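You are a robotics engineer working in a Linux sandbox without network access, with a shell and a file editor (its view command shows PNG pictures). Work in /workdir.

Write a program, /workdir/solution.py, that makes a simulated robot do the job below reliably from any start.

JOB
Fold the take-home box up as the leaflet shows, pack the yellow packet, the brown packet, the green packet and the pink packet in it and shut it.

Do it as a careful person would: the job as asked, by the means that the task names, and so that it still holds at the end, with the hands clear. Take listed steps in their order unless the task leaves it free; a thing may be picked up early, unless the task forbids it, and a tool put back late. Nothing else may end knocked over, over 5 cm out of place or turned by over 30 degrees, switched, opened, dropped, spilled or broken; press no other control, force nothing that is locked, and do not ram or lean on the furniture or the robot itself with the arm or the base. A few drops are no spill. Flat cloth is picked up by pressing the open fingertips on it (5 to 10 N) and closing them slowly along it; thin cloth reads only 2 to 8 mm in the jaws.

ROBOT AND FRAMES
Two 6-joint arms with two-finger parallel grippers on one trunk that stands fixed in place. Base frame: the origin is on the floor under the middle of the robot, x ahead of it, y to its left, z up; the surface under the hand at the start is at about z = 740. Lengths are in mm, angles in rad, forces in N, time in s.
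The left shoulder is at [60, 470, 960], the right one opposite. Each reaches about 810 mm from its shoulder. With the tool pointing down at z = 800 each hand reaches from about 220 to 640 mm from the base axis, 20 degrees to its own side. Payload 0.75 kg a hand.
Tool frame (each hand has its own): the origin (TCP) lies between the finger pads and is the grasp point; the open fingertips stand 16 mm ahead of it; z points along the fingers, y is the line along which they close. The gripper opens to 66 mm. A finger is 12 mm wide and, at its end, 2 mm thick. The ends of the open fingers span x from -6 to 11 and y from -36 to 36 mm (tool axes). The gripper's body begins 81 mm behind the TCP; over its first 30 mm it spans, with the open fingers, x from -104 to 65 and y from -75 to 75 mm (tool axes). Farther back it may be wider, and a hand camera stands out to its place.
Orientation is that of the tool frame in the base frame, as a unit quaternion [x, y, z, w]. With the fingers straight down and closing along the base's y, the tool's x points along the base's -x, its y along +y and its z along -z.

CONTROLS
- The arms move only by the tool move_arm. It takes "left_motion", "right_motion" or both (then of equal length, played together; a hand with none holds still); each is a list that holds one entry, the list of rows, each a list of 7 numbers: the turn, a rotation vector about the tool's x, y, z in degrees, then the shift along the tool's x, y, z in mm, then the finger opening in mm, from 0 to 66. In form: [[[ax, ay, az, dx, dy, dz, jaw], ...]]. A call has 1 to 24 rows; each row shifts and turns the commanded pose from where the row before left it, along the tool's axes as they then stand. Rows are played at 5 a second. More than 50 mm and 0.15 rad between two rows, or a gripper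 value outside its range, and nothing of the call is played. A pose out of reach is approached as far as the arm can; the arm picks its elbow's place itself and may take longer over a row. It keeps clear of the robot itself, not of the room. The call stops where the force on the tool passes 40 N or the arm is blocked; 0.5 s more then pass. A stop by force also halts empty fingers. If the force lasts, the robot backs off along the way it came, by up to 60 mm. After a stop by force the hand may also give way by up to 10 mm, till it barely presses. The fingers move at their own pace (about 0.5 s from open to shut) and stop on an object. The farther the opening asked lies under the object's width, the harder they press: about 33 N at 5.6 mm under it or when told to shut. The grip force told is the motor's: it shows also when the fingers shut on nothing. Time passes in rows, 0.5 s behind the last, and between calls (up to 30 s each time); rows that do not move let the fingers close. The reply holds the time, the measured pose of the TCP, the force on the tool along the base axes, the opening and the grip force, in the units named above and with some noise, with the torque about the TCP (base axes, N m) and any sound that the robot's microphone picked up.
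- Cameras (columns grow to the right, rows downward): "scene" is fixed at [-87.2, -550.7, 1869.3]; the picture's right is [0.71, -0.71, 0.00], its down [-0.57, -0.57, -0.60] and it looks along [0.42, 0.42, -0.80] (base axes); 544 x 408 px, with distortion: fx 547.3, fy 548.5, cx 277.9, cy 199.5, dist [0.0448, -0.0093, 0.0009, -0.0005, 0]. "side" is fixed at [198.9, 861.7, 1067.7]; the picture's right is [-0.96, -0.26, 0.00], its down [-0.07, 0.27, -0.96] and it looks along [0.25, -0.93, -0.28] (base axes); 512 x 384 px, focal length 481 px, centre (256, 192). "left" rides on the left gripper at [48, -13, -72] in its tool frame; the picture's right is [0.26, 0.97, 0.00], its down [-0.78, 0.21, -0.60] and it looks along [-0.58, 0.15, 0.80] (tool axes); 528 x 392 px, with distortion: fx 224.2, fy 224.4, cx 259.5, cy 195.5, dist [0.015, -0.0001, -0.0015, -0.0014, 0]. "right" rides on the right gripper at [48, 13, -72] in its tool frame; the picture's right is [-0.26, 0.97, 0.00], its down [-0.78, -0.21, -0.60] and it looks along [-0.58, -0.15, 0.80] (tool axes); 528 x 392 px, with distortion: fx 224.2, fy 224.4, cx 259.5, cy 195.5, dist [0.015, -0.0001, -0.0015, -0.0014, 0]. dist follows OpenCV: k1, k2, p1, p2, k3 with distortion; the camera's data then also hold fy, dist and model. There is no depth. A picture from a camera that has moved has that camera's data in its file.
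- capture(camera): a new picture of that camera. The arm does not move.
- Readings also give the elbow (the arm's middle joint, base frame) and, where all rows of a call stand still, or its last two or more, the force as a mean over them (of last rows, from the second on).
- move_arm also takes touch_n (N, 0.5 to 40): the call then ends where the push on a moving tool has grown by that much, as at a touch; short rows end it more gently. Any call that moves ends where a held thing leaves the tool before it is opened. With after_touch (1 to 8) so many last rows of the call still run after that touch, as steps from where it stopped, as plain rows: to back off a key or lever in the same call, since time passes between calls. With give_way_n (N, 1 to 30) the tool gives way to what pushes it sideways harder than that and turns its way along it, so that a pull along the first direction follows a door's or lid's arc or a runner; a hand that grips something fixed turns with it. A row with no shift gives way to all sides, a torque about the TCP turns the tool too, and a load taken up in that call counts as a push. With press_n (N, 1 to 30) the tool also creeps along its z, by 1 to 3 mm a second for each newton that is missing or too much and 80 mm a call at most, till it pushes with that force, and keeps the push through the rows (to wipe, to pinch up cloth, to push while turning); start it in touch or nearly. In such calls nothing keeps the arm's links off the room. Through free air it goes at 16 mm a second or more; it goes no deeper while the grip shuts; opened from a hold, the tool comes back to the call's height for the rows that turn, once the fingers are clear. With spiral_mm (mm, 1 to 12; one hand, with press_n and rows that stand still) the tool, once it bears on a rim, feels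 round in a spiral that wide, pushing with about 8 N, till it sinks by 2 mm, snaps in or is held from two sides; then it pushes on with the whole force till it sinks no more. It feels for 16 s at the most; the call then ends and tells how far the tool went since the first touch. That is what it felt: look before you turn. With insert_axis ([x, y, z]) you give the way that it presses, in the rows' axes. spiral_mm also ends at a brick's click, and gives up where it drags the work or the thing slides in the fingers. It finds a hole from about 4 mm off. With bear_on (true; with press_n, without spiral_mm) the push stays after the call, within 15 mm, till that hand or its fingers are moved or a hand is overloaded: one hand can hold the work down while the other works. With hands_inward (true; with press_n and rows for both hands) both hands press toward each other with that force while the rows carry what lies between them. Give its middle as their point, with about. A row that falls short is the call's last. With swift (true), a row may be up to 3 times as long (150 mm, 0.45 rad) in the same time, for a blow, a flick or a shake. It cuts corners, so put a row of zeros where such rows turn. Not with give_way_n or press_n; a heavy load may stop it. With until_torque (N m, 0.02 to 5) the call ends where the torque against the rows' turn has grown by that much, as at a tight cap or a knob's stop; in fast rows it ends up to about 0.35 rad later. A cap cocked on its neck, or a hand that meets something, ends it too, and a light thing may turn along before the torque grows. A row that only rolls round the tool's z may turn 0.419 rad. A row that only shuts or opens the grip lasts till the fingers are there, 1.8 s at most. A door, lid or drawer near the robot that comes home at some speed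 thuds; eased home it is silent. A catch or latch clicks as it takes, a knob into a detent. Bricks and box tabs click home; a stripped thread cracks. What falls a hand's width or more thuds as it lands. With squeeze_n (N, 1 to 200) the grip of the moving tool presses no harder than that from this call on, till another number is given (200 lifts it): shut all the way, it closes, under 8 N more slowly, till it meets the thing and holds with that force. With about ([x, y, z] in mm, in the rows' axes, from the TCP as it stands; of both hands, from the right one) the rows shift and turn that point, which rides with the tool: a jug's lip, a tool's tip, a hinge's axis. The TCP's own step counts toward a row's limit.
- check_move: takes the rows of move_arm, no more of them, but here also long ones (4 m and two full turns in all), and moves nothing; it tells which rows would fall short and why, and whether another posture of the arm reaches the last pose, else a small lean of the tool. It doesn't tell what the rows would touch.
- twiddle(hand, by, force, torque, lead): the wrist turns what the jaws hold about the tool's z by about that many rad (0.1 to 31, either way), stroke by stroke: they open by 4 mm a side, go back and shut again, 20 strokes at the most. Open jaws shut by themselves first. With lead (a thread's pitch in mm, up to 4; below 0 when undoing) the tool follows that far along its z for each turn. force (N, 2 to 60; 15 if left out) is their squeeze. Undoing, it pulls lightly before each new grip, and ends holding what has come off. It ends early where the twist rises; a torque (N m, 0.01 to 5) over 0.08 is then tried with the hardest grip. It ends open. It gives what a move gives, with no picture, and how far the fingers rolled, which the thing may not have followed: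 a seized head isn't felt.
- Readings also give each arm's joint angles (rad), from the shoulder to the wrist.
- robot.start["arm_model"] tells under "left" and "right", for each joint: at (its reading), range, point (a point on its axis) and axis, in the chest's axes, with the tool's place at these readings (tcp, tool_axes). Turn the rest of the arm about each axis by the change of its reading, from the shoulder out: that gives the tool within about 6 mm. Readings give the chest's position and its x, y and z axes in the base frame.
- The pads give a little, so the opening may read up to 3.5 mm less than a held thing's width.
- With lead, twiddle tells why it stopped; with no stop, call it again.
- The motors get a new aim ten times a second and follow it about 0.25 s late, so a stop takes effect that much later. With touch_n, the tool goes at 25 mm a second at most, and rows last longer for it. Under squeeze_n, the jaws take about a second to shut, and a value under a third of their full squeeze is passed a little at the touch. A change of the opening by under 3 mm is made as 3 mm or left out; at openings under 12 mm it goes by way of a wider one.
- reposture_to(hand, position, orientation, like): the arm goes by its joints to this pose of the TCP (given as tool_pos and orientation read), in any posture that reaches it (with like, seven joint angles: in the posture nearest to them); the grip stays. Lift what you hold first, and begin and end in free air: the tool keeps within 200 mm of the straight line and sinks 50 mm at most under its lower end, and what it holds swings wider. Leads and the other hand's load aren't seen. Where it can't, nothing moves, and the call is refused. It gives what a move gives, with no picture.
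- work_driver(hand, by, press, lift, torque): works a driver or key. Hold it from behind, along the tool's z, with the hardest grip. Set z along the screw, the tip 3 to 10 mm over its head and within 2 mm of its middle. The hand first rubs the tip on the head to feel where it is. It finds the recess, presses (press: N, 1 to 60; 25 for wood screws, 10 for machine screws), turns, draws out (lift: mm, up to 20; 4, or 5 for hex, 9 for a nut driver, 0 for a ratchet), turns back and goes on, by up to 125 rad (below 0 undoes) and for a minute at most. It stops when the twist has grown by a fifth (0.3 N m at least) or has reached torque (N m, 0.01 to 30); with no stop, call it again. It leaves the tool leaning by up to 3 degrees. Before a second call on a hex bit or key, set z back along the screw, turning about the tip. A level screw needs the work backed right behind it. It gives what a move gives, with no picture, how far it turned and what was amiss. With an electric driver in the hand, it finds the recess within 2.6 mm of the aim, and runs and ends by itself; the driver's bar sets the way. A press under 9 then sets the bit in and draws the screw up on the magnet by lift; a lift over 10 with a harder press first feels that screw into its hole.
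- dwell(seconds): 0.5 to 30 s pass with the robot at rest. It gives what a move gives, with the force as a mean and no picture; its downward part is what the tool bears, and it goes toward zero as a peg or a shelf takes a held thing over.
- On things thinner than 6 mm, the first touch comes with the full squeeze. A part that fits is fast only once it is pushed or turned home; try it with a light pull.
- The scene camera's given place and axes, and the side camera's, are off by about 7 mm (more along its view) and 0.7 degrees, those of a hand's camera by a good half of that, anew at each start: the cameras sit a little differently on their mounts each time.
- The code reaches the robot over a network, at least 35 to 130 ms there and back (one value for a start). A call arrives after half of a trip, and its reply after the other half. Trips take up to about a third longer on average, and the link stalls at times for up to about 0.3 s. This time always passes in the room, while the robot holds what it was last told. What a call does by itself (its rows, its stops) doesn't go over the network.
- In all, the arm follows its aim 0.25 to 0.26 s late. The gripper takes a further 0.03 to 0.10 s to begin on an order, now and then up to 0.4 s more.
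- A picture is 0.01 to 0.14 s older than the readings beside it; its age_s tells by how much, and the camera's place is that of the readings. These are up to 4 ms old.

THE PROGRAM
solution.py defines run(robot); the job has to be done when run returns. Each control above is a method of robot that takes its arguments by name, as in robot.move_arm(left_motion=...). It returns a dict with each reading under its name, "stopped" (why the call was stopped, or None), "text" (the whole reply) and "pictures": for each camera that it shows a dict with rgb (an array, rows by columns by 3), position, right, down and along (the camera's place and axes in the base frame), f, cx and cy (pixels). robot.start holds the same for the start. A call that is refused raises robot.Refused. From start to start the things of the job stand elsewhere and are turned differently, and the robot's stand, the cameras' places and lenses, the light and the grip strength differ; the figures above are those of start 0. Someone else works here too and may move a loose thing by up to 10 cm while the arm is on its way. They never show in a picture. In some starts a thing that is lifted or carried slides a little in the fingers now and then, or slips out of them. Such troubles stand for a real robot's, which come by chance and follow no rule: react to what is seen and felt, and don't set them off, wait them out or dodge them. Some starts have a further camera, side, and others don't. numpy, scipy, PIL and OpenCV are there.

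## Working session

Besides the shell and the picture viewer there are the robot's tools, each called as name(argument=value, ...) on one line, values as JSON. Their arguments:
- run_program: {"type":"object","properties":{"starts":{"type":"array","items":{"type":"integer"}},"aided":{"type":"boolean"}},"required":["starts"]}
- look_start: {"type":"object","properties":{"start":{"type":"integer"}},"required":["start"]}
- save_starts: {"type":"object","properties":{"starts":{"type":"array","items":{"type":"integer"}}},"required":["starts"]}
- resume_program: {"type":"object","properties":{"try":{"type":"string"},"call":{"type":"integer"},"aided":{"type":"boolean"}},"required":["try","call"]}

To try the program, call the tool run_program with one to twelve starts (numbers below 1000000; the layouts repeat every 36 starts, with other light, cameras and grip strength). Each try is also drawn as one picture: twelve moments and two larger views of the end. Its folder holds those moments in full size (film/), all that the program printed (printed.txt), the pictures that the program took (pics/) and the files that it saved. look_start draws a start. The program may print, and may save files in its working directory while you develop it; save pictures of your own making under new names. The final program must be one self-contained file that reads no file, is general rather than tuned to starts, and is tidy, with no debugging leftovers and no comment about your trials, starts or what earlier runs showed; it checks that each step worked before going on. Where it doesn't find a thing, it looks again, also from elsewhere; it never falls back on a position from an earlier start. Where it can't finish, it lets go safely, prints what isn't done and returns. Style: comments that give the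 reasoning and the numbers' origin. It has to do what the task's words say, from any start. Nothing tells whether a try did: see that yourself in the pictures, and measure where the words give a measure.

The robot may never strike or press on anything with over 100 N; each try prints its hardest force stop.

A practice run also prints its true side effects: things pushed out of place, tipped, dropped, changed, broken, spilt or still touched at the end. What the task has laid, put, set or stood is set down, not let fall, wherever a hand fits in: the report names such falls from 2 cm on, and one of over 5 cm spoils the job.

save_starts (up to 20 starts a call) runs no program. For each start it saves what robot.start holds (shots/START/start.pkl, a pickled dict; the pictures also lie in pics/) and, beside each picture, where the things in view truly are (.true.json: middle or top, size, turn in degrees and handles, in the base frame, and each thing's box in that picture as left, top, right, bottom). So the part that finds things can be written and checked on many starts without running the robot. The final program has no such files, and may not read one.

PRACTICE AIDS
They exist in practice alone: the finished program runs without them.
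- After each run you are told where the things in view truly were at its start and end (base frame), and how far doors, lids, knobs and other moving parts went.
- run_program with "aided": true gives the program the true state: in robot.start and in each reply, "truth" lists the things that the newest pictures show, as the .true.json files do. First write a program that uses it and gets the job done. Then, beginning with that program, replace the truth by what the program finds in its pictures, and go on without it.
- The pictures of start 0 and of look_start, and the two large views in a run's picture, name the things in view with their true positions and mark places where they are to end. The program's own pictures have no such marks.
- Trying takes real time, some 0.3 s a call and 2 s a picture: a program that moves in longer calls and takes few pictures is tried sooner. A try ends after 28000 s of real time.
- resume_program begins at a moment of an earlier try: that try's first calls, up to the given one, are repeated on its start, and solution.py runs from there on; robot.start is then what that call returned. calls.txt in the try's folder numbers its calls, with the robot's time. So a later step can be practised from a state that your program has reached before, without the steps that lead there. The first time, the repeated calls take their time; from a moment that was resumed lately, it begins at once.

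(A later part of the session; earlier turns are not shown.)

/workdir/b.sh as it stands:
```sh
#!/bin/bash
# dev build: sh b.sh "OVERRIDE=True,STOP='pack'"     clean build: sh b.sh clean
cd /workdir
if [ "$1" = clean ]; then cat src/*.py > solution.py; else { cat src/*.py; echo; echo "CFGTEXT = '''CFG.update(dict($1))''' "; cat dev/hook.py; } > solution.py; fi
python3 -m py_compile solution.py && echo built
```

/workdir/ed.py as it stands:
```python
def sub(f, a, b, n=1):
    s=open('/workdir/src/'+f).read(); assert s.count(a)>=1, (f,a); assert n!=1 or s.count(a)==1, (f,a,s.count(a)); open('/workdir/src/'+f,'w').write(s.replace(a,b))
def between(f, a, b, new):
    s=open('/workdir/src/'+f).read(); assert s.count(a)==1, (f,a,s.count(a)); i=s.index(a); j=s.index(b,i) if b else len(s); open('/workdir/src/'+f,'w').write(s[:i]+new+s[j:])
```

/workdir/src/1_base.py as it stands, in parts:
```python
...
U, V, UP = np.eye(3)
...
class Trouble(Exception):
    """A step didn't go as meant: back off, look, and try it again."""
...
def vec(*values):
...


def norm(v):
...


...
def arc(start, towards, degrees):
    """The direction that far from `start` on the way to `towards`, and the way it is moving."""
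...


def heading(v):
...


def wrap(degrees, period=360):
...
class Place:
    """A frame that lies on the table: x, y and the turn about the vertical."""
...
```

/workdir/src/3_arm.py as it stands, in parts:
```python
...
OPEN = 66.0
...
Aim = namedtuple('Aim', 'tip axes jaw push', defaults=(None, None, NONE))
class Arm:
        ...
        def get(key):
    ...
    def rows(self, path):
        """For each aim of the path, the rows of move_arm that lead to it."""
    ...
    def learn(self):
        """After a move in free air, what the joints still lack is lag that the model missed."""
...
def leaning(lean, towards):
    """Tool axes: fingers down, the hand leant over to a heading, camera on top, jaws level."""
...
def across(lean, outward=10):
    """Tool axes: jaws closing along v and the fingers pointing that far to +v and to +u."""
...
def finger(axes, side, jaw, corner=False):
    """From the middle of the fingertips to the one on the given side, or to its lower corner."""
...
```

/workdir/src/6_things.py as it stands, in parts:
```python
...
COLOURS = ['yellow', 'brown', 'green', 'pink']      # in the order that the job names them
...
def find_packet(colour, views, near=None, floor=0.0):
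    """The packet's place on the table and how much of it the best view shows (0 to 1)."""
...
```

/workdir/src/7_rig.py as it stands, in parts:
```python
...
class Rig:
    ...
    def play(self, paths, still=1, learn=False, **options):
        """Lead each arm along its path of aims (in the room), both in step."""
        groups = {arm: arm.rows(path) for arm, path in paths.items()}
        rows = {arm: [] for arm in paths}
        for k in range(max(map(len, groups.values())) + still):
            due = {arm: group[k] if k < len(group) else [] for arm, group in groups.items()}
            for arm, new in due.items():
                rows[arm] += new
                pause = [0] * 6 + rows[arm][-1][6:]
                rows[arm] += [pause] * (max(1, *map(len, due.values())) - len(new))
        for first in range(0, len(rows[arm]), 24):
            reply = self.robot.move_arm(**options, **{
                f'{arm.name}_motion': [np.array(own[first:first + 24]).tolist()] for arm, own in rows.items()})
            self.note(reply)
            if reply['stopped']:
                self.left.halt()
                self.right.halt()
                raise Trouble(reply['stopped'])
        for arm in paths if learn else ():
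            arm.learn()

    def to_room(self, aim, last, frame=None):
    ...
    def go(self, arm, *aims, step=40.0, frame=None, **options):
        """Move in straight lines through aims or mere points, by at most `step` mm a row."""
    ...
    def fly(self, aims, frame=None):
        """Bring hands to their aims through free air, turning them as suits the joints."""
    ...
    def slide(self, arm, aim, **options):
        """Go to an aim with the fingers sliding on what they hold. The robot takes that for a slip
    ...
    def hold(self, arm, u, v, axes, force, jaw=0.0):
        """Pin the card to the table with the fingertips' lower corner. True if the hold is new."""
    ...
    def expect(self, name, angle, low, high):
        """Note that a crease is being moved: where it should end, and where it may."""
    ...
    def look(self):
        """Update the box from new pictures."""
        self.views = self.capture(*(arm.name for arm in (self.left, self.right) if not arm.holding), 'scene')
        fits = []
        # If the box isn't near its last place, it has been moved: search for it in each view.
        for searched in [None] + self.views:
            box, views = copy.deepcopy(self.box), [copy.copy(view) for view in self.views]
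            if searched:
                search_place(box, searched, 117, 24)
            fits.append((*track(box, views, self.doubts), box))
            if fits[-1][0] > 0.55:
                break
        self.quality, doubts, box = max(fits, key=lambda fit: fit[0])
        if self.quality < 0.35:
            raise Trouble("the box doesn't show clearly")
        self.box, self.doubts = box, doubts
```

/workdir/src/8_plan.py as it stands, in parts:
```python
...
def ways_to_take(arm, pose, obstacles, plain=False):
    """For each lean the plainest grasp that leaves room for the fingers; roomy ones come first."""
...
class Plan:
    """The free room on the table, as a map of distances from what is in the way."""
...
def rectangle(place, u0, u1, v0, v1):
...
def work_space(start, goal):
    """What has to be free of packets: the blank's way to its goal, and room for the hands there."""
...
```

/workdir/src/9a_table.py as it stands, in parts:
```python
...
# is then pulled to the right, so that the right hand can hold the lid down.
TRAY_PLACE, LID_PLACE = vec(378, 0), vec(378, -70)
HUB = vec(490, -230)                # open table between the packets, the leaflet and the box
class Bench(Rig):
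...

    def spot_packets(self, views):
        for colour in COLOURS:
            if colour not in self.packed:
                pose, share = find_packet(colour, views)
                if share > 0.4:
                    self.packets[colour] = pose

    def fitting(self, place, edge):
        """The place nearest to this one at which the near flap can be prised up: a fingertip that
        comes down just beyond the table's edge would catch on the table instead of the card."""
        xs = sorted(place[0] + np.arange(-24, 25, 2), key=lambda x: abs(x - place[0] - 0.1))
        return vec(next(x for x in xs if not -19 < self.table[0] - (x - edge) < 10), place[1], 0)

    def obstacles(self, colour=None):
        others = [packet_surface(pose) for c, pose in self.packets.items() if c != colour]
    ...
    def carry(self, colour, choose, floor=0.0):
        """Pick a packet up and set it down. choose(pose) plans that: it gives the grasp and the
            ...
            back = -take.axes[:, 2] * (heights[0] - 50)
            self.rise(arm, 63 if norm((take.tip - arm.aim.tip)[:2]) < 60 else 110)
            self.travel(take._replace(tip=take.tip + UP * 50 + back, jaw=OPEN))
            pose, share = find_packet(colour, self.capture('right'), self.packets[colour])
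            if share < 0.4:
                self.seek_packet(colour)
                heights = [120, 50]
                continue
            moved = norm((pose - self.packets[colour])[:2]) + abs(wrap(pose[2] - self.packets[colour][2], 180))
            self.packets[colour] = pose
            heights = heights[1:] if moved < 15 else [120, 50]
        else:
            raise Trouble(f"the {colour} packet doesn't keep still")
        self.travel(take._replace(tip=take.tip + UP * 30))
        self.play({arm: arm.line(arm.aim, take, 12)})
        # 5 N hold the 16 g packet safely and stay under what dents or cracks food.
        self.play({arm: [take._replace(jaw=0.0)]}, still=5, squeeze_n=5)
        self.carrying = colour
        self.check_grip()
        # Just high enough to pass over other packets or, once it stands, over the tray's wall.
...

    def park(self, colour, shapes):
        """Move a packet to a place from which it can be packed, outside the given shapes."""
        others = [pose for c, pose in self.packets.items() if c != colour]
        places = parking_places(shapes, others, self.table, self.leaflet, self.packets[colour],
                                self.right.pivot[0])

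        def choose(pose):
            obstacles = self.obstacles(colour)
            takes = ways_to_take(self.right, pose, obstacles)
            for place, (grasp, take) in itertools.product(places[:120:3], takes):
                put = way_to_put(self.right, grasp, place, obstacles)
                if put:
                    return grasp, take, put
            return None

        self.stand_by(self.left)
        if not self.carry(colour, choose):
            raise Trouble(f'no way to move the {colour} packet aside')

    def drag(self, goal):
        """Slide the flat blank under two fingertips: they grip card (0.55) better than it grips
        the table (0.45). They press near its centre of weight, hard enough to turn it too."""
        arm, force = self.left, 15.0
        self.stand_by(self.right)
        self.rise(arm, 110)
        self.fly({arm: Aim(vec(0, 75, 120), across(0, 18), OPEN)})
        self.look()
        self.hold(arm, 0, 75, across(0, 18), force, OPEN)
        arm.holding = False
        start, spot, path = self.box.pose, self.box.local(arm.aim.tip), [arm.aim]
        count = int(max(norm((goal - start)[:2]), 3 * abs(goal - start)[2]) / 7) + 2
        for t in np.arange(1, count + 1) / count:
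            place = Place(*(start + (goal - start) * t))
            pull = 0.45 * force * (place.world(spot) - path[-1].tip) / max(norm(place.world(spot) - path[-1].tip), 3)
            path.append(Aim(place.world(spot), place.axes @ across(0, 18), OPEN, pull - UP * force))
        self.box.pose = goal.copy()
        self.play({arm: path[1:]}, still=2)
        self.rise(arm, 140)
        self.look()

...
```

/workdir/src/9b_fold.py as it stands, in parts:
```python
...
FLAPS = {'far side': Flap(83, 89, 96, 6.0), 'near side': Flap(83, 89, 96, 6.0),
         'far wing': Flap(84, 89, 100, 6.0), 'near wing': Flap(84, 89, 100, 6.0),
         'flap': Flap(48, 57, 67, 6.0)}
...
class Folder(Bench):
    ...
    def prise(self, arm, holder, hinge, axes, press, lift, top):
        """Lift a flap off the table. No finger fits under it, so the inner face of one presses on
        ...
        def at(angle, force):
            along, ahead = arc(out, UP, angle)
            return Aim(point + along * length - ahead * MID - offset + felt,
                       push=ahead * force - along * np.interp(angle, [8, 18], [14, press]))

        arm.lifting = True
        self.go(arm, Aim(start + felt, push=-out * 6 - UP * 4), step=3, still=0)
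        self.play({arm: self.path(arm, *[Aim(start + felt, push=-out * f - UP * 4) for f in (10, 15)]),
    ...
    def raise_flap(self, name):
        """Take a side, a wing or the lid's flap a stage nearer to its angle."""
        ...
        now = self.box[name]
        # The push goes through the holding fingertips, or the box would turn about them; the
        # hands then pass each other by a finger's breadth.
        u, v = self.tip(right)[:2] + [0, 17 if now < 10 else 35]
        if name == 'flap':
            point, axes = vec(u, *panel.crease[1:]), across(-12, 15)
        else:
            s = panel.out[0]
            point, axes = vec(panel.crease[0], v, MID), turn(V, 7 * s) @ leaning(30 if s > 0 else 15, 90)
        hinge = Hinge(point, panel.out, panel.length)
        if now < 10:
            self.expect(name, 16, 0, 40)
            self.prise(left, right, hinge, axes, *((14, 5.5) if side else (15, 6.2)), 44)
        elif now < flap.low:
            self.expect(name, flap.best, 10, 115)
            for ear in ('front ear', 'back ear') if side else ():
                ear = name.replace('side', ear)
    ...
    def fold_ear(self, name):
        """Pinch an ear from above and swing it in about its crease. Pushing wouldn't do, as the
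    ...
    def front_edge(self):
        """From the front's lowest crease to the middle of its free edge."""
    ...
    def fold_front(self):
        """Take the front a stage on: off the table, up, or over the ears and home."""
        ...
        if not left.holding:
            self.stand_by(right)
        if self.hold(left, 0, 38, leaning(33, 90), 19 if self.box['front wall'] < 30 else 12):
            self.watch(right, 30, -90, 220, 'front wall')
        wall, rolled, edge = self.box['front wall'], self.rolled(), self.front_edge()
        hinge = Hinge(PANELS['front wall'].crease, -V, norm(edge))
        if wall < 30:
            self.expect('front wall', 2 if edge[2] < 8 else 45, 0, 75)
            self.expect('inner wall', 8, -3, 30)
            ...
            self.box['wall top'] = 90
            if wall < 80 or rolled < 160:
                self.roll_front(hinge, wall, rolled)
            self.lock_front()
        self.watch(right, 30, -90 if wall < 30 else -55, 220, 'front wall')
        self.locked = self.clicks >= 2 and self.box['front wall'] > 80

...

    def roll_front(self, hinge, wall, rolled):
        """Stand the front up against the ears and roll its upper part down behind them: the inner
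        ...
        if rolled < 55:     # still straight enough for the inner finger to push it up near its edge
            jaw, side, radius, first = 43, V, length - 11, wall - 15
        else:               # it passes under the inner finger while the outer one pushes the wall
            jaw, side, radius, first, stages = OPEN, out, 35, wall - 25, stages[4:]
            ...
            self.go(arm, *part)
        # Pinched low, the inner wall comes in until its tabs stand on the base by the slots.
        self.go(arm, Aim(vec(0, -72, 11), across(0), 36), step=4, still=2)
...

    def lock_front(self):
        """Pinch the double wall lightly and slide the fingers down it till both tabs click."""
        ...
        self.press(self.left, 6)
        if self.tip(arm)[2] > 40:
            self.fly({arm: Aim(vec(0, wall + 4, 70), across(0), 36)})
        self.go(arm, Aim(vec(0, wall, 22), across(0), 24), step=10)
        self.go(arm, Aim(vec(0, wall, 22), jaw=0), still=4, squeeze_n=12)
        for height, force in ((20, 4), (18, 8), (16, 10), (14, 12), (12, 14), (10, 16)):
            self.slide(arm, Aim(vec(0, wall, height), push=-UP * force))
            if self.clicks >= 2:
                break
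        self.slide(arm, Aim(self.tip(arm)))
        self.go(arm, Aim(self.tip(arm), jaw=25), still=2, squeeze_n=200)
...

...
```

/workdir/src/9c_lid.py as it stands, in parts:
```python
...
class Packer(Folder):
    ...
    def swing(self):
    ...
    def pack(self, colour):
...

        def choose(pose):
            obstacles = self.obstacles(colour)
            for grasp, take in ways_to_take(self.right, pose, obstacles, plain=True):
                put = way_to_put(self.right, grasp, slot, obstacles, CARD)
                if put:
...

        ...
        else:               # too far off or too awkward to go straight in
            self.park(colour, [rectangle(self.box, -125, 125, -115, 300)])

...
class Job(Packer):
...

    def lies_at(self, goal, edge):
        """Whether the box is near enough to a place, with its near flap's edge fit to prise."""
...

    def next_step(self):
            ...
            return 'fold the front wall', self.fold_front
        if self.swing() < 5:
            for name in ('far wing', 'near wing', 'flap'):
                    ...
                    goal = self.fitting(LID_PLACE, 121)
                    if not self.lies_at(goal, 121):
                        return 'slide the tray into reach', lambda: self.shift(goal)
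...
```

```bash
cd /workdir && cat src/8_plan.py src/6_things.py
```

```text
# ---------------------------------------------------------------------------- planning grasps

GRASP_OPENING = 54.0
# The hand behind the fingers, from the robot's description and its pictures: for the finger
# rail, the camera and the bulky camera mount, the middle and half sizes in the tool's axes,
# counted from the fingertips.
HAND_BLOCKS = np.array([[(0, 0, -110), (24, 75, 14)], [(48, 0, -92), (17, 29, 18)],
                        [(-64, 0, -138), (44, 23, 23)]])
HAND_CORNERS = (HAND_BLOCKS[:, None, 0] + HAND_BLOCKS[:, None, 1] * np.array(
    [(x, y, z) for x in (-1, 1) for y in (-1, 1) for z in (-1, 1)])).reshape(-1, 3)


def hand_gap(aim, points):
    """About how far the hand stays from the nearest of the points (in the room)."""
    local = (points - aim.tip) @ aim.axes
    x, out, up = local[:, 0], abs(local[:, 1]) - aim.jaw / 2, -local[:, 2]
    fingers = np.max([-up, up - 97, -6 - 0.4 * up - x, x - 5 - 0.25 * up, -out, out - 1.5 - 0.42 * up], axis=0)
    blocks = (abs(local[:, None] - HAND_BLOCKS[:, 0]) - HAND_BLOCKS[:, 1]).max(-1)
    table = (HAND_CORNERS @ aim.axes.T + aim.tip)[:, 2].min() - TABLE
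    return min(fingers.min(initial=table), blocks.min(initial=table))


def packet_surface(pose):
    return Place(*pose).world([(x, y, z) for x in range(-68, 69, 8) for y, z in
                               ((-15, 10), (-14, 20), (-7, 24), (7, 24), (14, 20), (15, 10))])


def box_rims(box):
    turns, shifts = box.frames()
    points = np.einsum('mij,mj->mi', turns[MARK_PANEL], MARK_AT) + shifts[MARK_PANEL]
    return points[points[:, 2] > TABLE + 8]


# How a packet is taken: the hand's lean along it, the jaws' skew to it and their tilt about it
# (shutting turns the packet square), and how far from its middle, towards the hand.
Grasp = namedtuple('Grasp', 'lean skew tilt offset')
GRASPS = sorted((Grasp(*each) for each in itertools.product(
    (10, 20, 30, 38, 45), (0, -12, 12, -24, 24, -34, 34), (0, -14, 14), (0, 24))),
    key=lambda g: g.lean / 4 + abs(g.skew) + 2 * abs(g.tilt) + 1.5 * g.offset)


def grasp_aim(pose, end, grasp, jaw, floor=0.0):
    """The aim (in the room) at a packet, with the hand leaning to the one or the other end."""
    place = Place(*pose[:2], pose[2] + end)
    return Aim(place.world(vec(grasp.offset, 0, floor + PACKET_MIDDLE + 1)),
               place.axes @ turn(U, grasp.tilt) @ leaning(grasp.lean, grasp.skew), jaw)


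def descent_gap(aim, obstacles):
    near = obstacles[np.linalg.norm(obstacles - aim.tip, axis=1) < 280]
    return min(hand_gap(aim._replace(tip=aim.tip + UP * h), near) for h in (0, 15, 40, 80))


def can_reach(arm, aim):
    """Whether the arm gets to the aim with some play left in its joints."""
    wrist = aim.tip - 216 * aim.axes[:, 2]
    if norm((wrist - arm.pivot[0])[:2]) > 600:      # beyond this the shoulder is at its stop
        return False
    joints, miss = arm.posture(aim)
    return miss < 1 and joints[4] > 0.12 and abs(joints[5]) < 2.95


def ways_to_take(arm, pose, obstacles, plain=False):
    """For each lean the plainest grasp that leaves room for the fingers; roomy ones come first."""
    best = {}
    for grasp, end in itertools.product(GRASPS, (0, 180)):
        have = best.get(grasp.lean, (-1.0,))[0]
        if have >= 8 or plain and (grasp.offset or grasp.tilt or abs(grasp.skew) > 24 or grasp.lean > 38):
            continue
        aim = grasp_aim(pose, end, grasp, GRASP_OPENING + abs(grasp.skew) / 3)
        gap = min(descent_gap(aim, obstacles), 8)
        if (gap >= 8 or gap > have + 2) and can_reach(arm, aim):
            best[grasp.lean] = gap, grasp, aim
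    return [way[1:] for way in sorted(best.values(), key=lambda way: (-(way[0] // 4), GRASPS.index(way[1])))]


def way_to_put(arm, grasp, pose, obstacles, floor=0.0):
    """The aim at which a packet that is held so is set down, or None."""
    aims = [grasp_aim(pose, end, grasp._replace(skew=0, tilt=0), 37.0, floor) for end in (0, 180)]
    # Leaning back towards the arm's own side is the easier posture.
    for aim in sorted(aims, key=lambda aim: -aim.axes[:, 2] @ (aim.tip - arm.pivot[0])):
        # In the box a finger may brush a wall, which gives way.
        if descent_gap(aim, obstacles) > (-4 if floor else 1) and can_reach(arm, aim):
            return aim
    return None


class Plan:
    """The free room on the table, as a map of distances from what is in the way."""
    CELL = 4.0
    CORNER = vec(150, -520)

    def __init__(self, shapes):
        free = np.ones((200, 200), np.uint8)
        for shape in shapes:
            cells = (np.asarray(shape)[:, :2] - self.CORNER) / self.CELL
            cv2.fillConvexPoly(free, cv2.convexHull(np.int32(np.round(cells))), 0)
        self.distance = cv2.distanceTransform(free, cv2.DIST_L2, 5) * self.CELL

    def room(self, poses, half=58.0):
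        """For packets at these poses, the gap between so much of their length and anything else."""
        poses = np.atleast_2d(poses)
        yaw = np.radians(poses[:, 2])
        spine = poses[:, None, :2] + np.linspace(-half, half, 7)[:, None] * np.c_[np.cos(yaw), np.sin(yaw)][:, None]
        return sample(self.distance, (spine - self.CORNER) / self.CELL).min(1) - 17


def rectangle(place, u0, u1, v0, v1):
    return place.world([(u, v, 0) for u in (u0, u1) for v in (v0, v1)])


def work_space(start, goal):
    """What has to be free of packets: the blank's way to its goal, and room for the hands there."""
    way = [Box(*(start + (goal - start) * t)).outlines() for t in np.linspace(0, 1, 6)]
    swept = [np.vstack(pair) for a, b in zip(way, way[1:]) for pair in zip(a, b)]
    return swept + [rectangle(Place(*goal), -158, 158, -135, 340), rectangle(Place(*goal), -25, 25, -200, 0)]


def parking_places(shapes, others, table, leaflet, source, shoulder):
    """Poses in which a packet lies on the table and out of the way, the handiest first."""
    near, end = table
    fixed = Plan(shapes + [rectangle(ROOM, 0, near + 2, -600, 600), rectangle(ROOM, 0, 1000, -600, end + 2),
                           rectangle(Place(*leaflet), -10, 400, -LEAFLET_HALF - 10, LEAFLET_HALF + 10)])
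    packets = Plan([packet_points(pose) for pose in others])
    their_fingers = Plan([rectangle(Place(*pose), -14, 14, -30, 30) for pose in others])
    poses = np.array(list(itertools.product(range(220, 700, 10), range(-430, 100, 8), range(0, 180, 15))), float)
    # Each gap should be roomy, and has to be above nothing.
    gaps = np.array([fixed.room(poses), packets.room(poses) - 3, packets.room(poses, 12) - 15,
                     their_fingers.room(poses)])
    # The hand reaches farther where it can lean back along the packet.
    out = poses[:, :2] - shoulder[:2]
    spare = 560 + 115 * np.cos(np.radians(heading(out.T) - poses[:, 2])) ** 2 - np.linalg.norm(out, axis=1)
    cost = (np.maximum(12 - gaps, 0).sum(0) + 0.1 * np.maximum(40 - spare, 0)
            + 0.01 * np.linalg.norm(poses[:, :2] - source[:2], axis=1))
    good = np.flatnonzero((gaps > 0).all(0) & (spare > 0))
    return poses[good[np.argsort(cost[good])]]


# -------------------------------------------------------------- packets, table and the leaflet

COLOURS = ['yellow', 'brown', 'green', 'pink']      # in the order that the job names them
# A packet is 136 x 30 x 24 mm: a rounded body whose ends are crimped flat.
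PACKET = np.array([(a * x, b * y, c * z) for x, y, z in ((50, 15, 6), (50, 9, 12), (68, 15, 1))
                   for a in (-1, 1) for b in (-1, 1) for c in (-1, 1)], float)
PACKET_MIDDLE = 12.0
LEAFLET_HALF, LEAFLET_SLANT = 210.0, vec(np.sin(0.63), 0, np.cos(0.63))     # A3, leaning back


def kinds(view):
    """What each pixel shows, by its tone. Wood and card lie on the line green = 0.14 warm."""
    warm, green, light = view.tone.transpose(2, 0, 1)
    red = 0.14 * warm - green
    plain = abs(red) < 0.06
    return {'yellow': (warm > 0.75) & (red < -0.04),
            'brown': (red > 0.06) & (red < 0.23) & (light < -0.4) & (warm > 0.12),
            'green': (red < -0.15) & (warm < 0.6),
            'pink': red > 0.25,
            'wood': plain & (warm > 0.18) & (warm < 0.65) & (light > -0.8),
            'paper': plain & (warm < 0.13) & (light > -0.7)}


def packet_votes(view, colour):
    """1 where the packet shows, -1 where it surely isn't, 0 where something may be hiding it."""
    kind = kinds(view)
    others = np.any([kind[c] for c in COLOURS if c != colour], axis=0)
    glare = view.tone[..., LIGHT] > 0.15
    return np.where(kind[colour], 1, np.where(others | glare, -0.3, -1) * view.clear).astype(np.float32)


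class Outline:
    """Sums votes over the outline of a convex thing in a view, to a fraction of a pixel."""

    def __init__(self, view, votes):
        self.view, self.sums = view, np.cumsum(votes, axis=1)

    def __call__(self, points):
        """The sum of the votes and the outline's area."""
        if ((points - self.view.position) @ self.view.axes[:, 2]).min() < 5:
            return 0.0, 1.0
        a = cv2.convexHull(self.view.pixels(points).astype(np.float32))[:, 0]
        b = np.roll(a, -1, axis=0)
        low, high = a[:, 1].min(), a[:, 1].max()
        rows = (low + (np.arange(64) + 0.5) / 64 * (high - low))[:, None]
        crosses = (a[:, 1] < rows) != (b[:, 1] < rows)
        columns = a[:, 0] + (rows - a[:, 1]) * (b - a)[:, 0] / np.where(crosses, (b - a)[:, 1], 1)
        ends = np.array([np.where(crosses, columns, 1e9).min(1), np.where(crosses, columns, -1e9).max(1)])
        at = np.dstack([np.clip(ends - 0.5, 0, self.sums.shape[1] - 1), [rows[:, 0]] * 2])
        left, right = sample(self.sums, at)
        return (right - left).mean() * (high - low), (ends[1] - ends[0]).mean() * (high - low)


def climb(score, start, steps):
    """The nearby parameters with the best score. A slight pull keeps in place what isn't seen."""
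    simplex = np.vstack([np.zeros(len(start)), np.eye(len(start))])
    return start + steps * minimize(lambda x: 0.001 * x @ x - score(start + x * steps), simplex[0],
                                    method='Nelder-Mead',
                                    options={'initial_simplex': simplex, 'xatol': 0.03, 'fatol': 1e-3}).x


def fit_outline(shape, start, steps, outlines):
    """The parameters with which shape() covers most votes, and the share covered in each view."""
    areas = np.array([outline(shape(start))[1] for outline in outlines])
    weights = np.sqrt(areas) / np.sqrt(areas).sum()     # a view counts by how finely it shows it

    def shares(x):
        return np.array([outline(shape(x))[0] for outline in outlines]) / areas

    best = climb(lambda x: weights @ shares(x), start, steps)
    return best, shares(best)


def packet_points(pose, floor=0.0):
    return Place(*pose).world(PACKET + UP * (PACKET_MIDDLE + floor))


def table_grid(xs, ys, height=0.0):
    return np.stack(np.meshgrid(xs, ys, [TABLE + height], indexing='ij'), axis=-1)[:, :, 0]


def find_packet(colour, views, near=None, floor=0.0):
    """The packet's place on the table and how much of it the best view shows (0 to 1)."""
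    votes = [packet_votes(view, colour) for view in views]
    # Seen from above at half its height, a packet is a bar of 136 x 30 mm: try that at all turns.
    x, y, reach = (470, -60, 420) if near is None else (*near[:2], 200)
    steps = np.arange(-reach, reach + 1, 5.0)
    grid = table_grid(x + steps, y + steps, PACKET_MIDDLE + floor)
    seen = np.array([sample(v, view.pixels(grid)) for view, v in zip(views, votes)])
    plan = (np.maximum(seen, 0).max(0) + 0.3 * np.minimum(seen, 0).min(0)).astype(np.float32)
    cells = table_grid(*[np.arange(-70, 71, 5.0)] * 2)
    best = -np.inf, None
    for yaw in range(0, 180, 10):
        bar = (abs(Place(0, 0, yaw).local(cells)[..., :2]) < [66, 14]).all(-1).astype(np.float32)
        scores = cv2.filter2D(plan, -1, bar / bar.sum(), borderType=cv2.BORDER_CONSTANT)
        if scores.max() > best[0]:
            best = scores.max(), vec(*grid.reshape(-1, 3)[scores.argmax(), :2], yaw)
    outlines = [Outline(view, v) for view, v in zip(views, votes)]
    pose, shares = fit_outline(lambda p: packet_points(p, floor), best[1], vec(5, 5, 5), outlines)
    return pose, shares.max()


def find_table(views, box):
    """The x of the table's near edge and the y of its right end: as far as wood is seen."""
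    xs, ys = np.arange(520, 150, -2.0), np.arange(450, -520, -4.0)
    grid = table_grid(xs, ys)
    wood, covered = np.zeros((2, len(xs), len(ys)), bool)
    for view in views:
        kind, pixels = kinds(view), view.pixels(grid)
        # A camera beyond an edge would take the table's side for more of its top.
        fair = ((grid[..., :2] < view.position[:2]) | (grid[..., :2] > [330, -220])).all(-1)
        wood |= fair & (sample(kind['wood'].astype(np.float32), pixels) > 0.5)
        covered |= sample(np.any([kind[c] for c in COLOURS], axis=0).astype(np.float32), pixels) > 0.2
    covered |= (abs(box.local(grid)[..., :2] - [0, 75]) < [140, 258]).all(-1)
    votes = np.where(wood, 1, np.where(covered, 0.05, -0.3))
    near = xs[np.cumsum(votes[:, ys > -220].sum(1)).argmax()] - 1
    return near, ys[np.cumsum(votes[xs > near + 15].sum(0)).argmax()]


def leaflet_points(pose, ups, count=2):
    return Place(*pose).world([LEAFLET_SLANT * up + V * v for up in ups
                               for v in np.linspace(-LEAFLET_HALF, LEAFLET_HALF, count)])


def find_leaflet(views, box):
    """The middle of the leaflet's foot and its turn: paper above that line, wood before it."""
    outlines = []
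    for view in views:
        kind = kinds(view)
        votes = kind['paper'] - kind['wood'].astype(np.float32)
        for panel in box.outlines():
            cv2.fillConvexPoly(votes, np.int32(np.clip(view.pixels(panel), -9999, 9999)), -1)
        outlines.append(Outline(view, votes))

    def score(pose):
        sheet = leaflet_points(pose, (0, 70))
        before = Place(*pose).world([(x, y * LEAFLET_HALF, 0) for x in (-35, 0) for y in (-1, 1)])
        return sum(np.divide(*outline(sheet)) - np.divide(*outline(before)) for outline in outlines)

    start = max((vec(x, y, 0) for x in range(520, 800, 30) for y in range(-80, 361, 60)), key=score)
    return climb(score, start, vec(20, 40, 5))
```

```bash
cd /workdir && cat > /tmp/e.py <<'EOF'
from ed import sub, between
sub('9a_table.py', "TRAY_PLACE, LID_PLACE = vec(378, 0), vec(378, -70)", "TRAY_PLACE, LID_PLACE = vec(378, 0), vec(386, -74)")
sub('9a_table.py', "np.arange(-24, 25, 2)", "np.arange(-8, 31, 2)")
between('9a_table.py', "    def spot_packets", "    def fitting", '''    def spot_packets(self, views):
        """Note the packets that are seen anew, or clearly seen to have been moved."""
        for colour in COLOURS:
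            if colour not in self.packed:
                known = self.packets.get(colour)
                pose, share = find_packet(colour, views, known)
                if share > 0.4 if known is None else share > 0.6 and apart(pose, known) > 20:
                    self.packets[colour] = pose

    def look(self):
        super().look()
        self.spot_packets(self.views)

''')
sub('9a_table.py', """            moved = norm((pose - self.packets[colour])[:2]) + abs(wrap(pose[2] - self.packets[colour][2], 180))
            self.packets[colour] = pose
            heights = heights[1:] if moved < 15 else [120, 50]
""", """            heights = heights[1:] if apart(pose, self.packets[colour]) < 15 else [120, 50]
            self.packets[colour] = pose
""")
sub('6_things.py', "def table_grid(", '''def apart(pose, other):
    """About how far a packet's end lies from where it would in the other pose."""
    return norm((pose - other)[:2]) + abs(wrap(pose[2] - other[2], 180))


def table_grid(''')
sub('9a_table.py', """        def choose(pose):
            obstacles = self.obstacles(colour)
            takes = ways_to_take(self.right, pose, obstacles)
""", """        def choose(pose):
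            obstacles = self.obstacles(colour)
            takes = ways_to_take(self.right, pose, obstacles) if needed(pose) else []
""")
sub('9a_table.py', '''    def park(self, colour, shapes):
        """Move a packet to a place from which it can be packed, outside the given shapes."""
''', '''    def park(self, colour, shapes, needed):
        """Move a packet to a place from which it can be packed, outside the given shapes; as long
        as needed(pose) says so, since someone else may move it first."""
''')
sub('9a_table.py', "        if not self.carry(colour, choose):\n            raise", "        if not self.carry(colour, choose) and needed(self.packets[colour]):\n            raise")
sub('9a_table.py', """        arm, force = self.left, 15.0
""", """        arm, force = self.left, 15.0
        v = 75 if max(self.box['near back ear'], self.box['far back ear']) < 30 else 30     # clear of the ears
""")
sub('9a_table.py', "Aim(vec(0, 75, 120), across(0, 18), OPEN)", "Aim(vec(0, v, 120), across(0, 18), OPEN)")
sub('9a_table.py', "self.hold(arm, 0, 75, across(0, 18)", "self.hold(arm, 0, v, across(0, 18)")
sub('8_plan.py', """    return swept + [rectangle(Place(*goal), -158, 158, -135, 340), rectangle(Place(*goal), -25, 25, -200, 0)]
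""", """    return swept + [rectangle(Place(*goal), *room)
                    for room in ((-158, 158, -135, 340), (-90, 110, -165, 0), (-25, 25, -200, 0))]
""")
sub('9b_fold.py', "leaning(30 if s > 0 else 15, 90)", "leaning(30 if s > 0 else 20, 90)")
# learning
sub('7_rig.py', """        for first in range(0, len(rows[arm]), 24):
""", """        for first in range(0, len(rows[arm]), 24):
""")
sub('7_rig.py', """        for arm in paths if learn else ():
            arm.learn()
""", """        if learn and 'out of reach' not in reply['text']:
            for arm in paths:
                arm.learn()
""")
sub('7_rig.py', """        self.box, self.doubts = box, doubts
""", """        moved = norm((box.pose - self.box.pose) * [1, 1, 2])
        self.box, self.doubts = box, doubts
        if moved > 20 and (self.left.holding or self.right.holding):
            raise Trouble('the box is not where it was to be held')
""")
# front
sub('9b_fold.py', """        if self.hold(left, 0, 38, leaning(33, 90), 19 if self.box['front wall'] < 30 else 12):
""", """        if self.hold(left, 0, 38, leaning(33, 90), 19 if self.box['front wall'] < 25 else 12):
""")
sub('9b_fold.py', """        if wall < 30:
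            self.expect('front wall', 2""", """        low = edge[2] < 45 and rolled < 55 or wall < 15
        if low:
            self.expect('front wall', 2""")
sub('9b_fold.py', "-90 if wall < 30 else -55", "-90 if low else -55")
sub('9b_fold.py', """            jaw, side, radius, first = 43, V, length - 11, wall - 15
""", """            jaw, side, radius, first = 43, V, length - 11, heading(self.front_edge()[1:] * [-1, 1]) - 15
""")
sub('9b_fold.py', """            along, ahead = arc(out, UP, angle)
            aims.append(Aim(point + along * radius - ahead * 3 - finger(axes, side, jaw), axes, jaw,
                            ahead * (3 if side is V else 6) * (angle > wall)))
""", """            along, ahead = arc(out, UP, angle)
            tip = point + along * radius - ahead * 3
            opening = np.clip((tip[2] - 6) * 1.5, 0, jaw) if side is V else jaw     # clear of the table
            aims.append(Aim(tip - finger(axes, side, opening), axes, opening,
                            ahead * (3 if side is V else 6) * (angle > first + 15)))
""")
between('9b_fold.py', "        # Pinched low, the inner wall", "    def lock_front", '''        # Pinched low, the inner wall comes in until its tabs stand on the base. Leaning the hand
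        # lifts it against the outer wall, so that they come free and slide on to their slots.
        self.go(arm, Aim(vec(0, -72, 10), across(0), 36), step=4, still=2)
        for jaw in (26, 20, 14, 0):
            self.slide(arm, Aim(vec(0, -88 + max(jaw, 10) / 2, 10), jaw=jaw), still=2)
        for lean in (8, 12, 16):
            if arm.width < 12:      # two layers of card and the gap between them
                break
            for axes in (across(lean), across(0)):
                self.slide(arm, Aim(vec(0, -82, 10), axes), still=4)

''')
between('9c_lid.py', "    def lies_at", "        if self.swing() < 5:", '''    def lies_at(self, goal, edge, slack=1):
        """Whether the box is near enough to a place, with a flap that reaches to `edge` fit to prise."""
        catch = edge and -14 < self.table[0] - (self.box.pose[0] - edge) < 5
        return (abs(self.box.pose - goal) < vec(12, 14, 5) * slack).all() and not catch

    def next_step(self):
        """The first thing that the latest look shows to be undone: its name and how to do it."""
        box = self.box
        if self.table is None:
            return 'find the things', self.survey
        if not self.locked:
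            # Once the folding has begun, only a real upset is set right.
            begun, goal = self.finely_calibrated, self.fitting(TRAY_PLACE, 135)
            shapes = work_space(box.pose, goal)

            def in_the_way(pose):
                return Plan(shapes).room(pose)[0] < -15 * begun

            for colour in sorted(self.packets, key=lambda c: self.packets[c][1]):
                if in_the_way(self.packets[colour]):
                    return f'move the {colour} packet aside', lambda: self.park(colour, shapes, in_the_way)
            if not self.lies_at(goal, 135 * (box['near side'] < 10), 1 + begun):
                return 'slide the box into reach', lambda: self.drag(goal)
            if not begun:
                return 'calibrate the arms', self.get_set
            if box['front wall'] < 5:
                for name in ('far side', 'near side'):
                    if not FLAPS[name].low <= box[name] <= FLAPS[name].high and box[name.replace('side', 'back ear')] < 60:
                        return f'fold the {name} up', lambda: self.raise_flap(name)
                for name in ('far back ear', 'near back ear', 'far front ear', 'near front ear'):
                    if box[name] < 76:
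                        return f'fold the {name} in', lambda: self.fold_ear(name)
            return 'fold the front wall', self.fold_front
''')
sub('9c_lid.py', "if not self.lies_at(goal, 121):", "if not self.lies_at(goal, 121 * (box['near wing'] < 10)):")
sub('9c_lid.py', "self.park(colour, [rectangle(self.box, -125, 125, -115, 300)])", "self.park(colour, [rectangle(self.box, -125, 125, -115, 300)], lambda pose: True)")
EOF
python3 /tmp/e.py && ls runs/055_start7/job_* && sh b.sh "RUN='055_start7',CALL=241,MAX=4"
```

```text
runs/055_start7/job_213.pkl
runs/055_start7/job_234.pkl
runs/055_start7/job_241.pkl
runs/055_start7/job_271.pkl
runs/055_start7/job_302.pkl
runs/055_start7/job_314.pkl
runs/055_start7/job_332.pkl
runs/055_start7/job_344.pkl
runs/055_start7/job_356.pkl
runs/055_start7/job_368.pkl
runs/055_start7/job_380.pkl
runs/055_start7/job_392.pkl
runs/055_start7/job_404.pkl
runs/055_start7/job_416.pkl
built
```

resume_program(try="055_start7", call=241, aided=true)

```text
start 7: the program ran to its end; ended at 552 s after 112 calls; force stops 0; side effects: take home box is still touched; picture: runs/056_start7/film.png
truly, at the start (base frame, mm): take-home box middle [417.0, 167.0, 742.0], turned -12.0 degrees; packet middle [335.0, -136.0, 752.0], turned -76.0 degrees; take-home box inside top [418.0, 169.0, 743.0], turned -12.0 degrees; packet middle [462.0, -149.0, 752.0], turned 65.0 degrees; packet middle [558.0, -37.0, 752.0], turned 87.0 degrees; packet middle [603.0, -203.0, 752.0], turned 3.0 degrees; take-home box left front ear middle [284.0, 83.0, 742.0], turned to -0.0 degrees (shut 90.0, open 0.0); take-home box left side middle [307.0, 191.0, 742.0], turned to -0.0 degrees (shut 90.0, open 0.0); take-home box front wall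 middle [395.0, 61.0, 742.0], turned to -0.0 degrees (shut 90.0, open 0.0); take-home box inner wall middle [385.0, 13.0, 742.0], turned to 0.0 degrees (shut 90.0, open 0.0); take-home box wall top middle [390.0, 37.0, 742.0], turned to 0.0 degrees (shut 90.0, open 0.0); take-home box left back ear middle [329.0, 296.0, 742.0], turned to 0.0 degrees (shut 90.0, open 0.0); take-home box right front ear middle [505.0, 36.0, 742.0], turned to -0.0 degrees (shut 90.0, open 0.0); take-home box back wall middle [440.0, 273.0, 742.0], turned to -0.1 degrees (shut 90.0, open 0.0); take-home box right side middle [528.0, 144.0, 742.0], turned to -0.0 degrees (shut 90.0, open 0.0); take-home box left lid wing middle [360.0, 398.0, 741.0], turned to 0.0 degrees (shut 90.0, open 0.0)
truly, at the end (base frame, mm): take-home box middle [368.0, 0.0, 741.0], turned -3.0 degrees; packet middle [612.0, -137.0, 752.0], turned 15.0 degrees; take-home box inside top [369.0, 1.0, 743.0], turned -3.0 degrees; packet middle [441.0, -218.0, 752.0], turned -166.0 degrees; packet middle [558.0, -37.0, 752.0], turned 87.0 degrees; packet middle [603.0, -203.0, 752.0], turned 3.0 degrees; take-home box back wall middle [374.0, 108.0, 741.0], turned to 0.1 degrees (shut 90.0, open 0.0); take-home box left back ear middle [305.0, 88.0, 764.0], turned to 85.5 degrees (shut 90.0, open 0.0); take-home box right back ear middle [441.0, 82.0, 764.0], turned to 84.5 degrees (shut 90.0, open 0.0); take-home box inner wall middle [361.0, -144.0, 782.0], turned to 5.1 degrees (shut 90.0, open 0.0); take-home box left side middle [276.0, 4.0, 763.0], turned to 88.0 degrees (shut 90.0, open 0.0); take-home box right side middle [461.0, -5.0, 763.0], turned to 86.3 degrees (shut 90.0, open 0.0); take-home box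 wall top middle [362.0, -128.0, 763.0], turned to 18.7 degrees (shut 90.0, open 0.0); take-home box front wall middle [363.0, -106.0, 751.0], turned to 26.4 degrees (shut 90.0, open 0.0); take-home box right front ear middle [430.0, -89.0, 765.0], turned to 84.8 degrees (shut 90.0, open 0.0); take-home box left front ear middle [299.0, -82.0, 764.0], turned to 84.9 degrees (shut 90.0, open 0.0)
truly, parts that move: take-home box left front ear turns from 90 (shut) to 0 (open) degrees: -0 at the start, -0 to 87.7 on the way, 84.9 at the end; take-home box left side turns from 90 (shut) to 0 (open) degrees: -0 at the start, -0 to 88.7 on the way, 88 at the end; take-home box front wall turns from 90 (shut) to 0 (open) degrees: -0 at the start, -0 to 70.2 on the way, 26.4 at the end; take-home box inner wall turns from 90 (shut) to 0 (open) degrees: 0 at the start, 0 to 19.1 on the way, 5.1 at the end; take-home box wall top turns from 90 (shut) to 0 (open) degrees: 0 at the start, 0 to 40.9 on the way, 18.7 at the end; take-home box left back ear turns from 90 (shut) to 0 (open) degrees: 0 at the start, 0 to 85.8 on the way, 85.5 at the end; take-home box right front ear turns from 90 (shut) to 0 (open) degrees: -0 at the start, -0 to 87.1 on the way, 84.8 at the end; take-home box back wall turns from 90 (shut) to 0 (open) degrees: -0.1 at the start, -0.1 to 0.1 on the way, 0.1 at the end
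too many
STOPPED by hook
calls 353 t552 steps 21 last: fold the front wall | T[368 0 -3] ns=88 nfe=85 nbe=86 fs=86 ffe=85 fbe=84 fw=26 wt=19 iw=5
```

```bash
cd /workdir && python3 lg.py 056_start7 241 300 | cut -c1-200
```

```text
STEP call 241 t388 fold the front wall 
242 t389 press:1090 L[-1 33 6]d[-2 1 0]F[0 1 16]w0 R[1 -139 114]d[1 0 -1]F[4 2 -2]w64 T[369 3 -3] ns=88 nfe=85 nbe=86 fs=86 ffe=85 fbe=85 fw=34 wt=20 iw=6
243 t393 roll_front:1800 R[1 -62 108]d[1 0 3]F[-2 -3 2]w44  
244 t394 roll_front:1801 R[2 -52 41]d[2 0 1]F[-2 -3 2]w44  
245 t396 roll_front:1802 R[0 -105 62]d[0 0 -2]F[4 3 -3]w44  fw=30
246 t398 roll_front:1812 R[-4 -81 52]d[-4 0 -6]F[-3 -3 1]w44  
247 t400 roll_front:1812 R[-6 -77 29]d[-6 -5 -10]F[-3 -4 1]w41  
248 t401 roll_front:1812 R[-4 -77 18]d[-4 -3 -7]F[-2 -4 1]w31  
249 t403 roll_front:1815 R[-1 -72 9]d[-1 0 -1]F[-2 -6 1]w35  
250 t404 slide:1050 R[-1 -75 8]d[-1 0 -2]F[4 6 -3]w26  
251 t406 slide:1050 R[-1 -78 8]d[-1 0 -2]F[4 5 -3]w20  
252 t407 slide:1050 R[-1 -81 9]d[-1 0 -1]F[4 6 -2]w14  
253 t408 slide:1050 R[-1 -83 9]d[-1 0 -1]F[3 6 -3]w0  
254 t409 press:1090 L[-2 33 5]d[-2 2 -1]F[-1 3 10]w0 T[370 3 -3] 
255 t411 lock_front:1830 R[-2 -82 21]d[-2 1 -1]F[2 2 -2]w24  
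256 t412 lock_front:1831 R[0 -84 21]d[0 -1 -1]F[2 5 -2]w0  
257 t413 slide:1050 R[-3 -86 15]d[-3 -3 -5]F[1 1 2]w0  
258 t414 slide:1050 R[-6 -87 9]d[-6 -4 -9]F[-3 -4 0]w0  
259 t416 slide:1050 R[-2 -87 10]d[-2 -4 -6]F[1 3 -2]w0  
260 t417 slide:1050 R[-3 -84 10]d[-3 -1 -4]F[2 2 -1]w0  
261 t418 slide:1050 R[-5 -87 2]d[-5 -4 -10]F[-2 -2 4]w0  
262 t419 slide:1050 R[-4 -87 2]d[-4 -4 -8]F[-1 0 -1]w0  
263 t420 slide:1050 R[-4 -86 1]d[0 1 0]F[3 6 -2]w0  
264 t421 lock_front:1837 R[-4 -82 5]d[0 4 4]F[2 4 -2]w25 T[369 2 -3] fw=24
265 t423 lock_front:1838 R[-6 -86 58]d[-1 0 -4]F[0 0 -3]w25 T[369 1 -3] fw=26
266 t424 watch:1301 R[-6 -86 71]d[-2 1 -4]F[0 0 -2]w25 T[369 2 -3] 
267 t427 watch:1302 R[-3 -103 114]d[-3 1 -1]F[4 4 -1]w66 T[369 1 -3] 
  LOOK 269 q=0.83 [370.8 0.4 -3.1] err[1.8 -0.6 -0.3] ns=91(88) nfe=86 nbe=86 fs=87 ffe=85 fbe=84 fw=41(26)* wt=0(19)*
  PACKET 269 yellow [609 -137 17] 0.98 err[-3 0 2] z12 tilt0
  PACKET 269 brown [440 -219 14] 0.50 err[-1 -1 -0] z12 tilt0
  PACKET 269 green [558 -39 87] 0.93 err[-0 -2 -0] z12 tilt0
  PACKET 269 pink [600 -202 3] 0.95 err[-3 1 0] z12 tilt0
STEP call 269 t427 fold the front wall 
270 t430 press:1090 L[-1 34 5]d[-2 1 -1]F[2 -4 13]w0  
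271 t434 roll_front:1800 R[3 -60 105]d[3 1 0]F[1 1 1]w44 T[369 2 -3] 
272 t435 roll_front:1801 R[2 -50 43]d[2 1 2]F[-2 -3 2]w44  
273 t437 roll_front:1802 R[-1 -105 66]d[-1 0 0]F[3 4 -3]w44  
274 t439 roll_front:1812 R[-7 -82 53]d[-7 -1 -4]F[-2 -3 2]w44  
275 t441 roll_front:1812 R[-5 -80 31]d[-5 -7 -9]F[-3 -4 1]w41  
276 t442 roll_front:1812 R[-3 -81 18]d[-3 -6 -6]F[-3 -4 1]w32  
277 t444 roll_front:1815 R[-1 -73 10]d[-1 -1 0]F[-2 -5 2]w34  
278 t446 slide:1050 R[-2 -76 8]d[-2 -1 -2]F[3 6 -2]w26  
279 t447 slide:1050 R[-3 -79 8]d[-3 -1 -2]F[3 6 -2]w20  
280 t448 slide:1050 R[-2 -82 9]d[-2 -1 -1]F[3 6 -3]w14  
281 t450 slide:1050 R[-2 -83 10]d[-2 0 0]F[3 5 -2]w0  
282 t451 press:1090   
283 t452 lock_front:1830 L[-2 34 4]d[-3 1 -1]F[1 1 10]w0 R[-1 -85 20]d[-1 -2 -2]F[0 0 -2]w24  
284 t454 lock_front:1831 R[0 -84 22]d[0 -1 0]F[1 2 -2]w0  
285 t455 slide:1050 R[-3 -86 17]d[-3 -3 -3]F[1 1 2]w0  
286 t456 slide:1050 R[-1 -88 12]d[-1 -5 -6]F[0 1 3]w0  
287 t457 slide:1050 R[-3 -87 12]d[-3 -4 -4]F[1 2 -2]w0  
288 t458 slide:1050 R[-3 -87 8]d[-3 -4 -6]F[1 1 2]w0  
289 t459 slide:1050   
290 t460 slide:1050 R[-4 -88 1]d[-4 -5 -9]F[0 0 6]w0  
291 t461 slide:1050 R[-4 -89 2]d[0 0 1]F[5 5 -2]w0  
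292 t462 lock_front:1837 R[-6 -87 5]d[-2 2 3]F[3 7 -1]w25 T[369 1 -3] fw=21
293 t464 lock_front:1838 R[-6 -89 60]d[-2 -1 -2]F[0 0 -2]w25  fw=26
294 t465 watch:1301 R[-7 -91 73]d[-3 -2 -2]F[0 0 -4]w25  
295 t468 watch:1302 R[-1 -104 114]d[-1 0 -1]F[3 4 0]w66  
  LOOK 297 q=0.82 [370.0 -0.1 -3.1] err[1.0 -1.1 -0.3] fw=32(26) wt=8(19)* iw=8(5)
  PACKET 297 yellow [609 -137 17] 0.97 err[-3 -0 2] z12 tilt0
  PACKET 297 brown [440 -218 14] 0.46 err[-1 -0 0] z12 tilt0
  PACKET 297 green [558 -39 87] 0.93 err[-0 -2 -0] z12 tilt0
  PACKET 297 pink [601 -202 4] 0.95 err[-2 1 1] z12 tilt0
STEP call 297 t468 fold the front wall 
298 t472 press:1090   
299 t476 roll_front:1800 R[1 -61 106]d[1 0 1]F[2 0 2]w43  
300 t477 roll_front:1801 L[-1 34 4]d[-3 1 -1]F[1 -2 15]w0 R[-1 -52 42]d[-1 -1 1]F[-2 -4 2]w43  
```

```bash
cd /workdir && cat > /tmp/e.py <<'EOF'
from ed import sub, between
sub('9b_fold.py', "heading(self.front_edge()[1:] * [-1, 1]) - 15", "chord - 15")
sub('9b_fold.py', "def roll_front(self, hinge, wall, rolled):", "def roll_front(self, hinge, chord, wall, rolled):")
sub('9b_fold.py', "self.roll_front(hinge, wall, rolled)", "self.roll_front(hinge, heading([-edge[1], edge[2]]), wall, rolled)")
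sub('9b_fold.py', """            if wall < 80 or rolled < 160:
                self.roll_front(hinge, heading([-edge[1], edge[2]]), wall, rolled)
            self.lock_front()
""", """            if wall < 80 or rolled < 160:
                self.roll_front(hinge, heading([-edge[1], edge[2]]), wall, rolled)
            self.lock_front()
""")
sub('9b_fold.py', """        if self.tip(arm)[2] > 40:
            self.fly({arm: Aim(vec(0, wall + 4, 70), across(0), 36)})
        self.go(arm, Aim(vec(0, wall, 22), across(0), 24), step=10)
        self.go(arm, Aim(vec(0, wall, 22), jaw=0), still=4, squeeze_n=12)
        for height, force in ((20, 4), (18, 8), (16, 10), (14, 12), (12, 14), (10, 16)):
            self.slide(arm, Aim(vec(0, wall, height), push=-UP * force))
            if self.clicks >= 2:
                break
""", """        if self.tip(arm)[2] > 40:
            self.fly({arm: Aim(vec(0, wall + 4, 70), across(0), 36)})
        self.go(arm, Aim(vec(0, wall, 22), across(0), 24), step=10)
        self.go(arm, Aim(vec(0, wall, 22), jaw=0), still=4, squeeze_n=12)
        for height, force in ((20, 4), (18, 8), (16, 10), (14, 12), (12, 14), (10, 16)):
            if self.clicks >= 2 or not 5 < arm.width < 13:
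                break
            self.slide(arm, Aim(vec(0, wall, height), push=-UP * force))
""")
EOF
python3 /tmp/e.py && sh b.sh "RUN='055_start7',CALL=241,MAX=4"
```

```text
built
```

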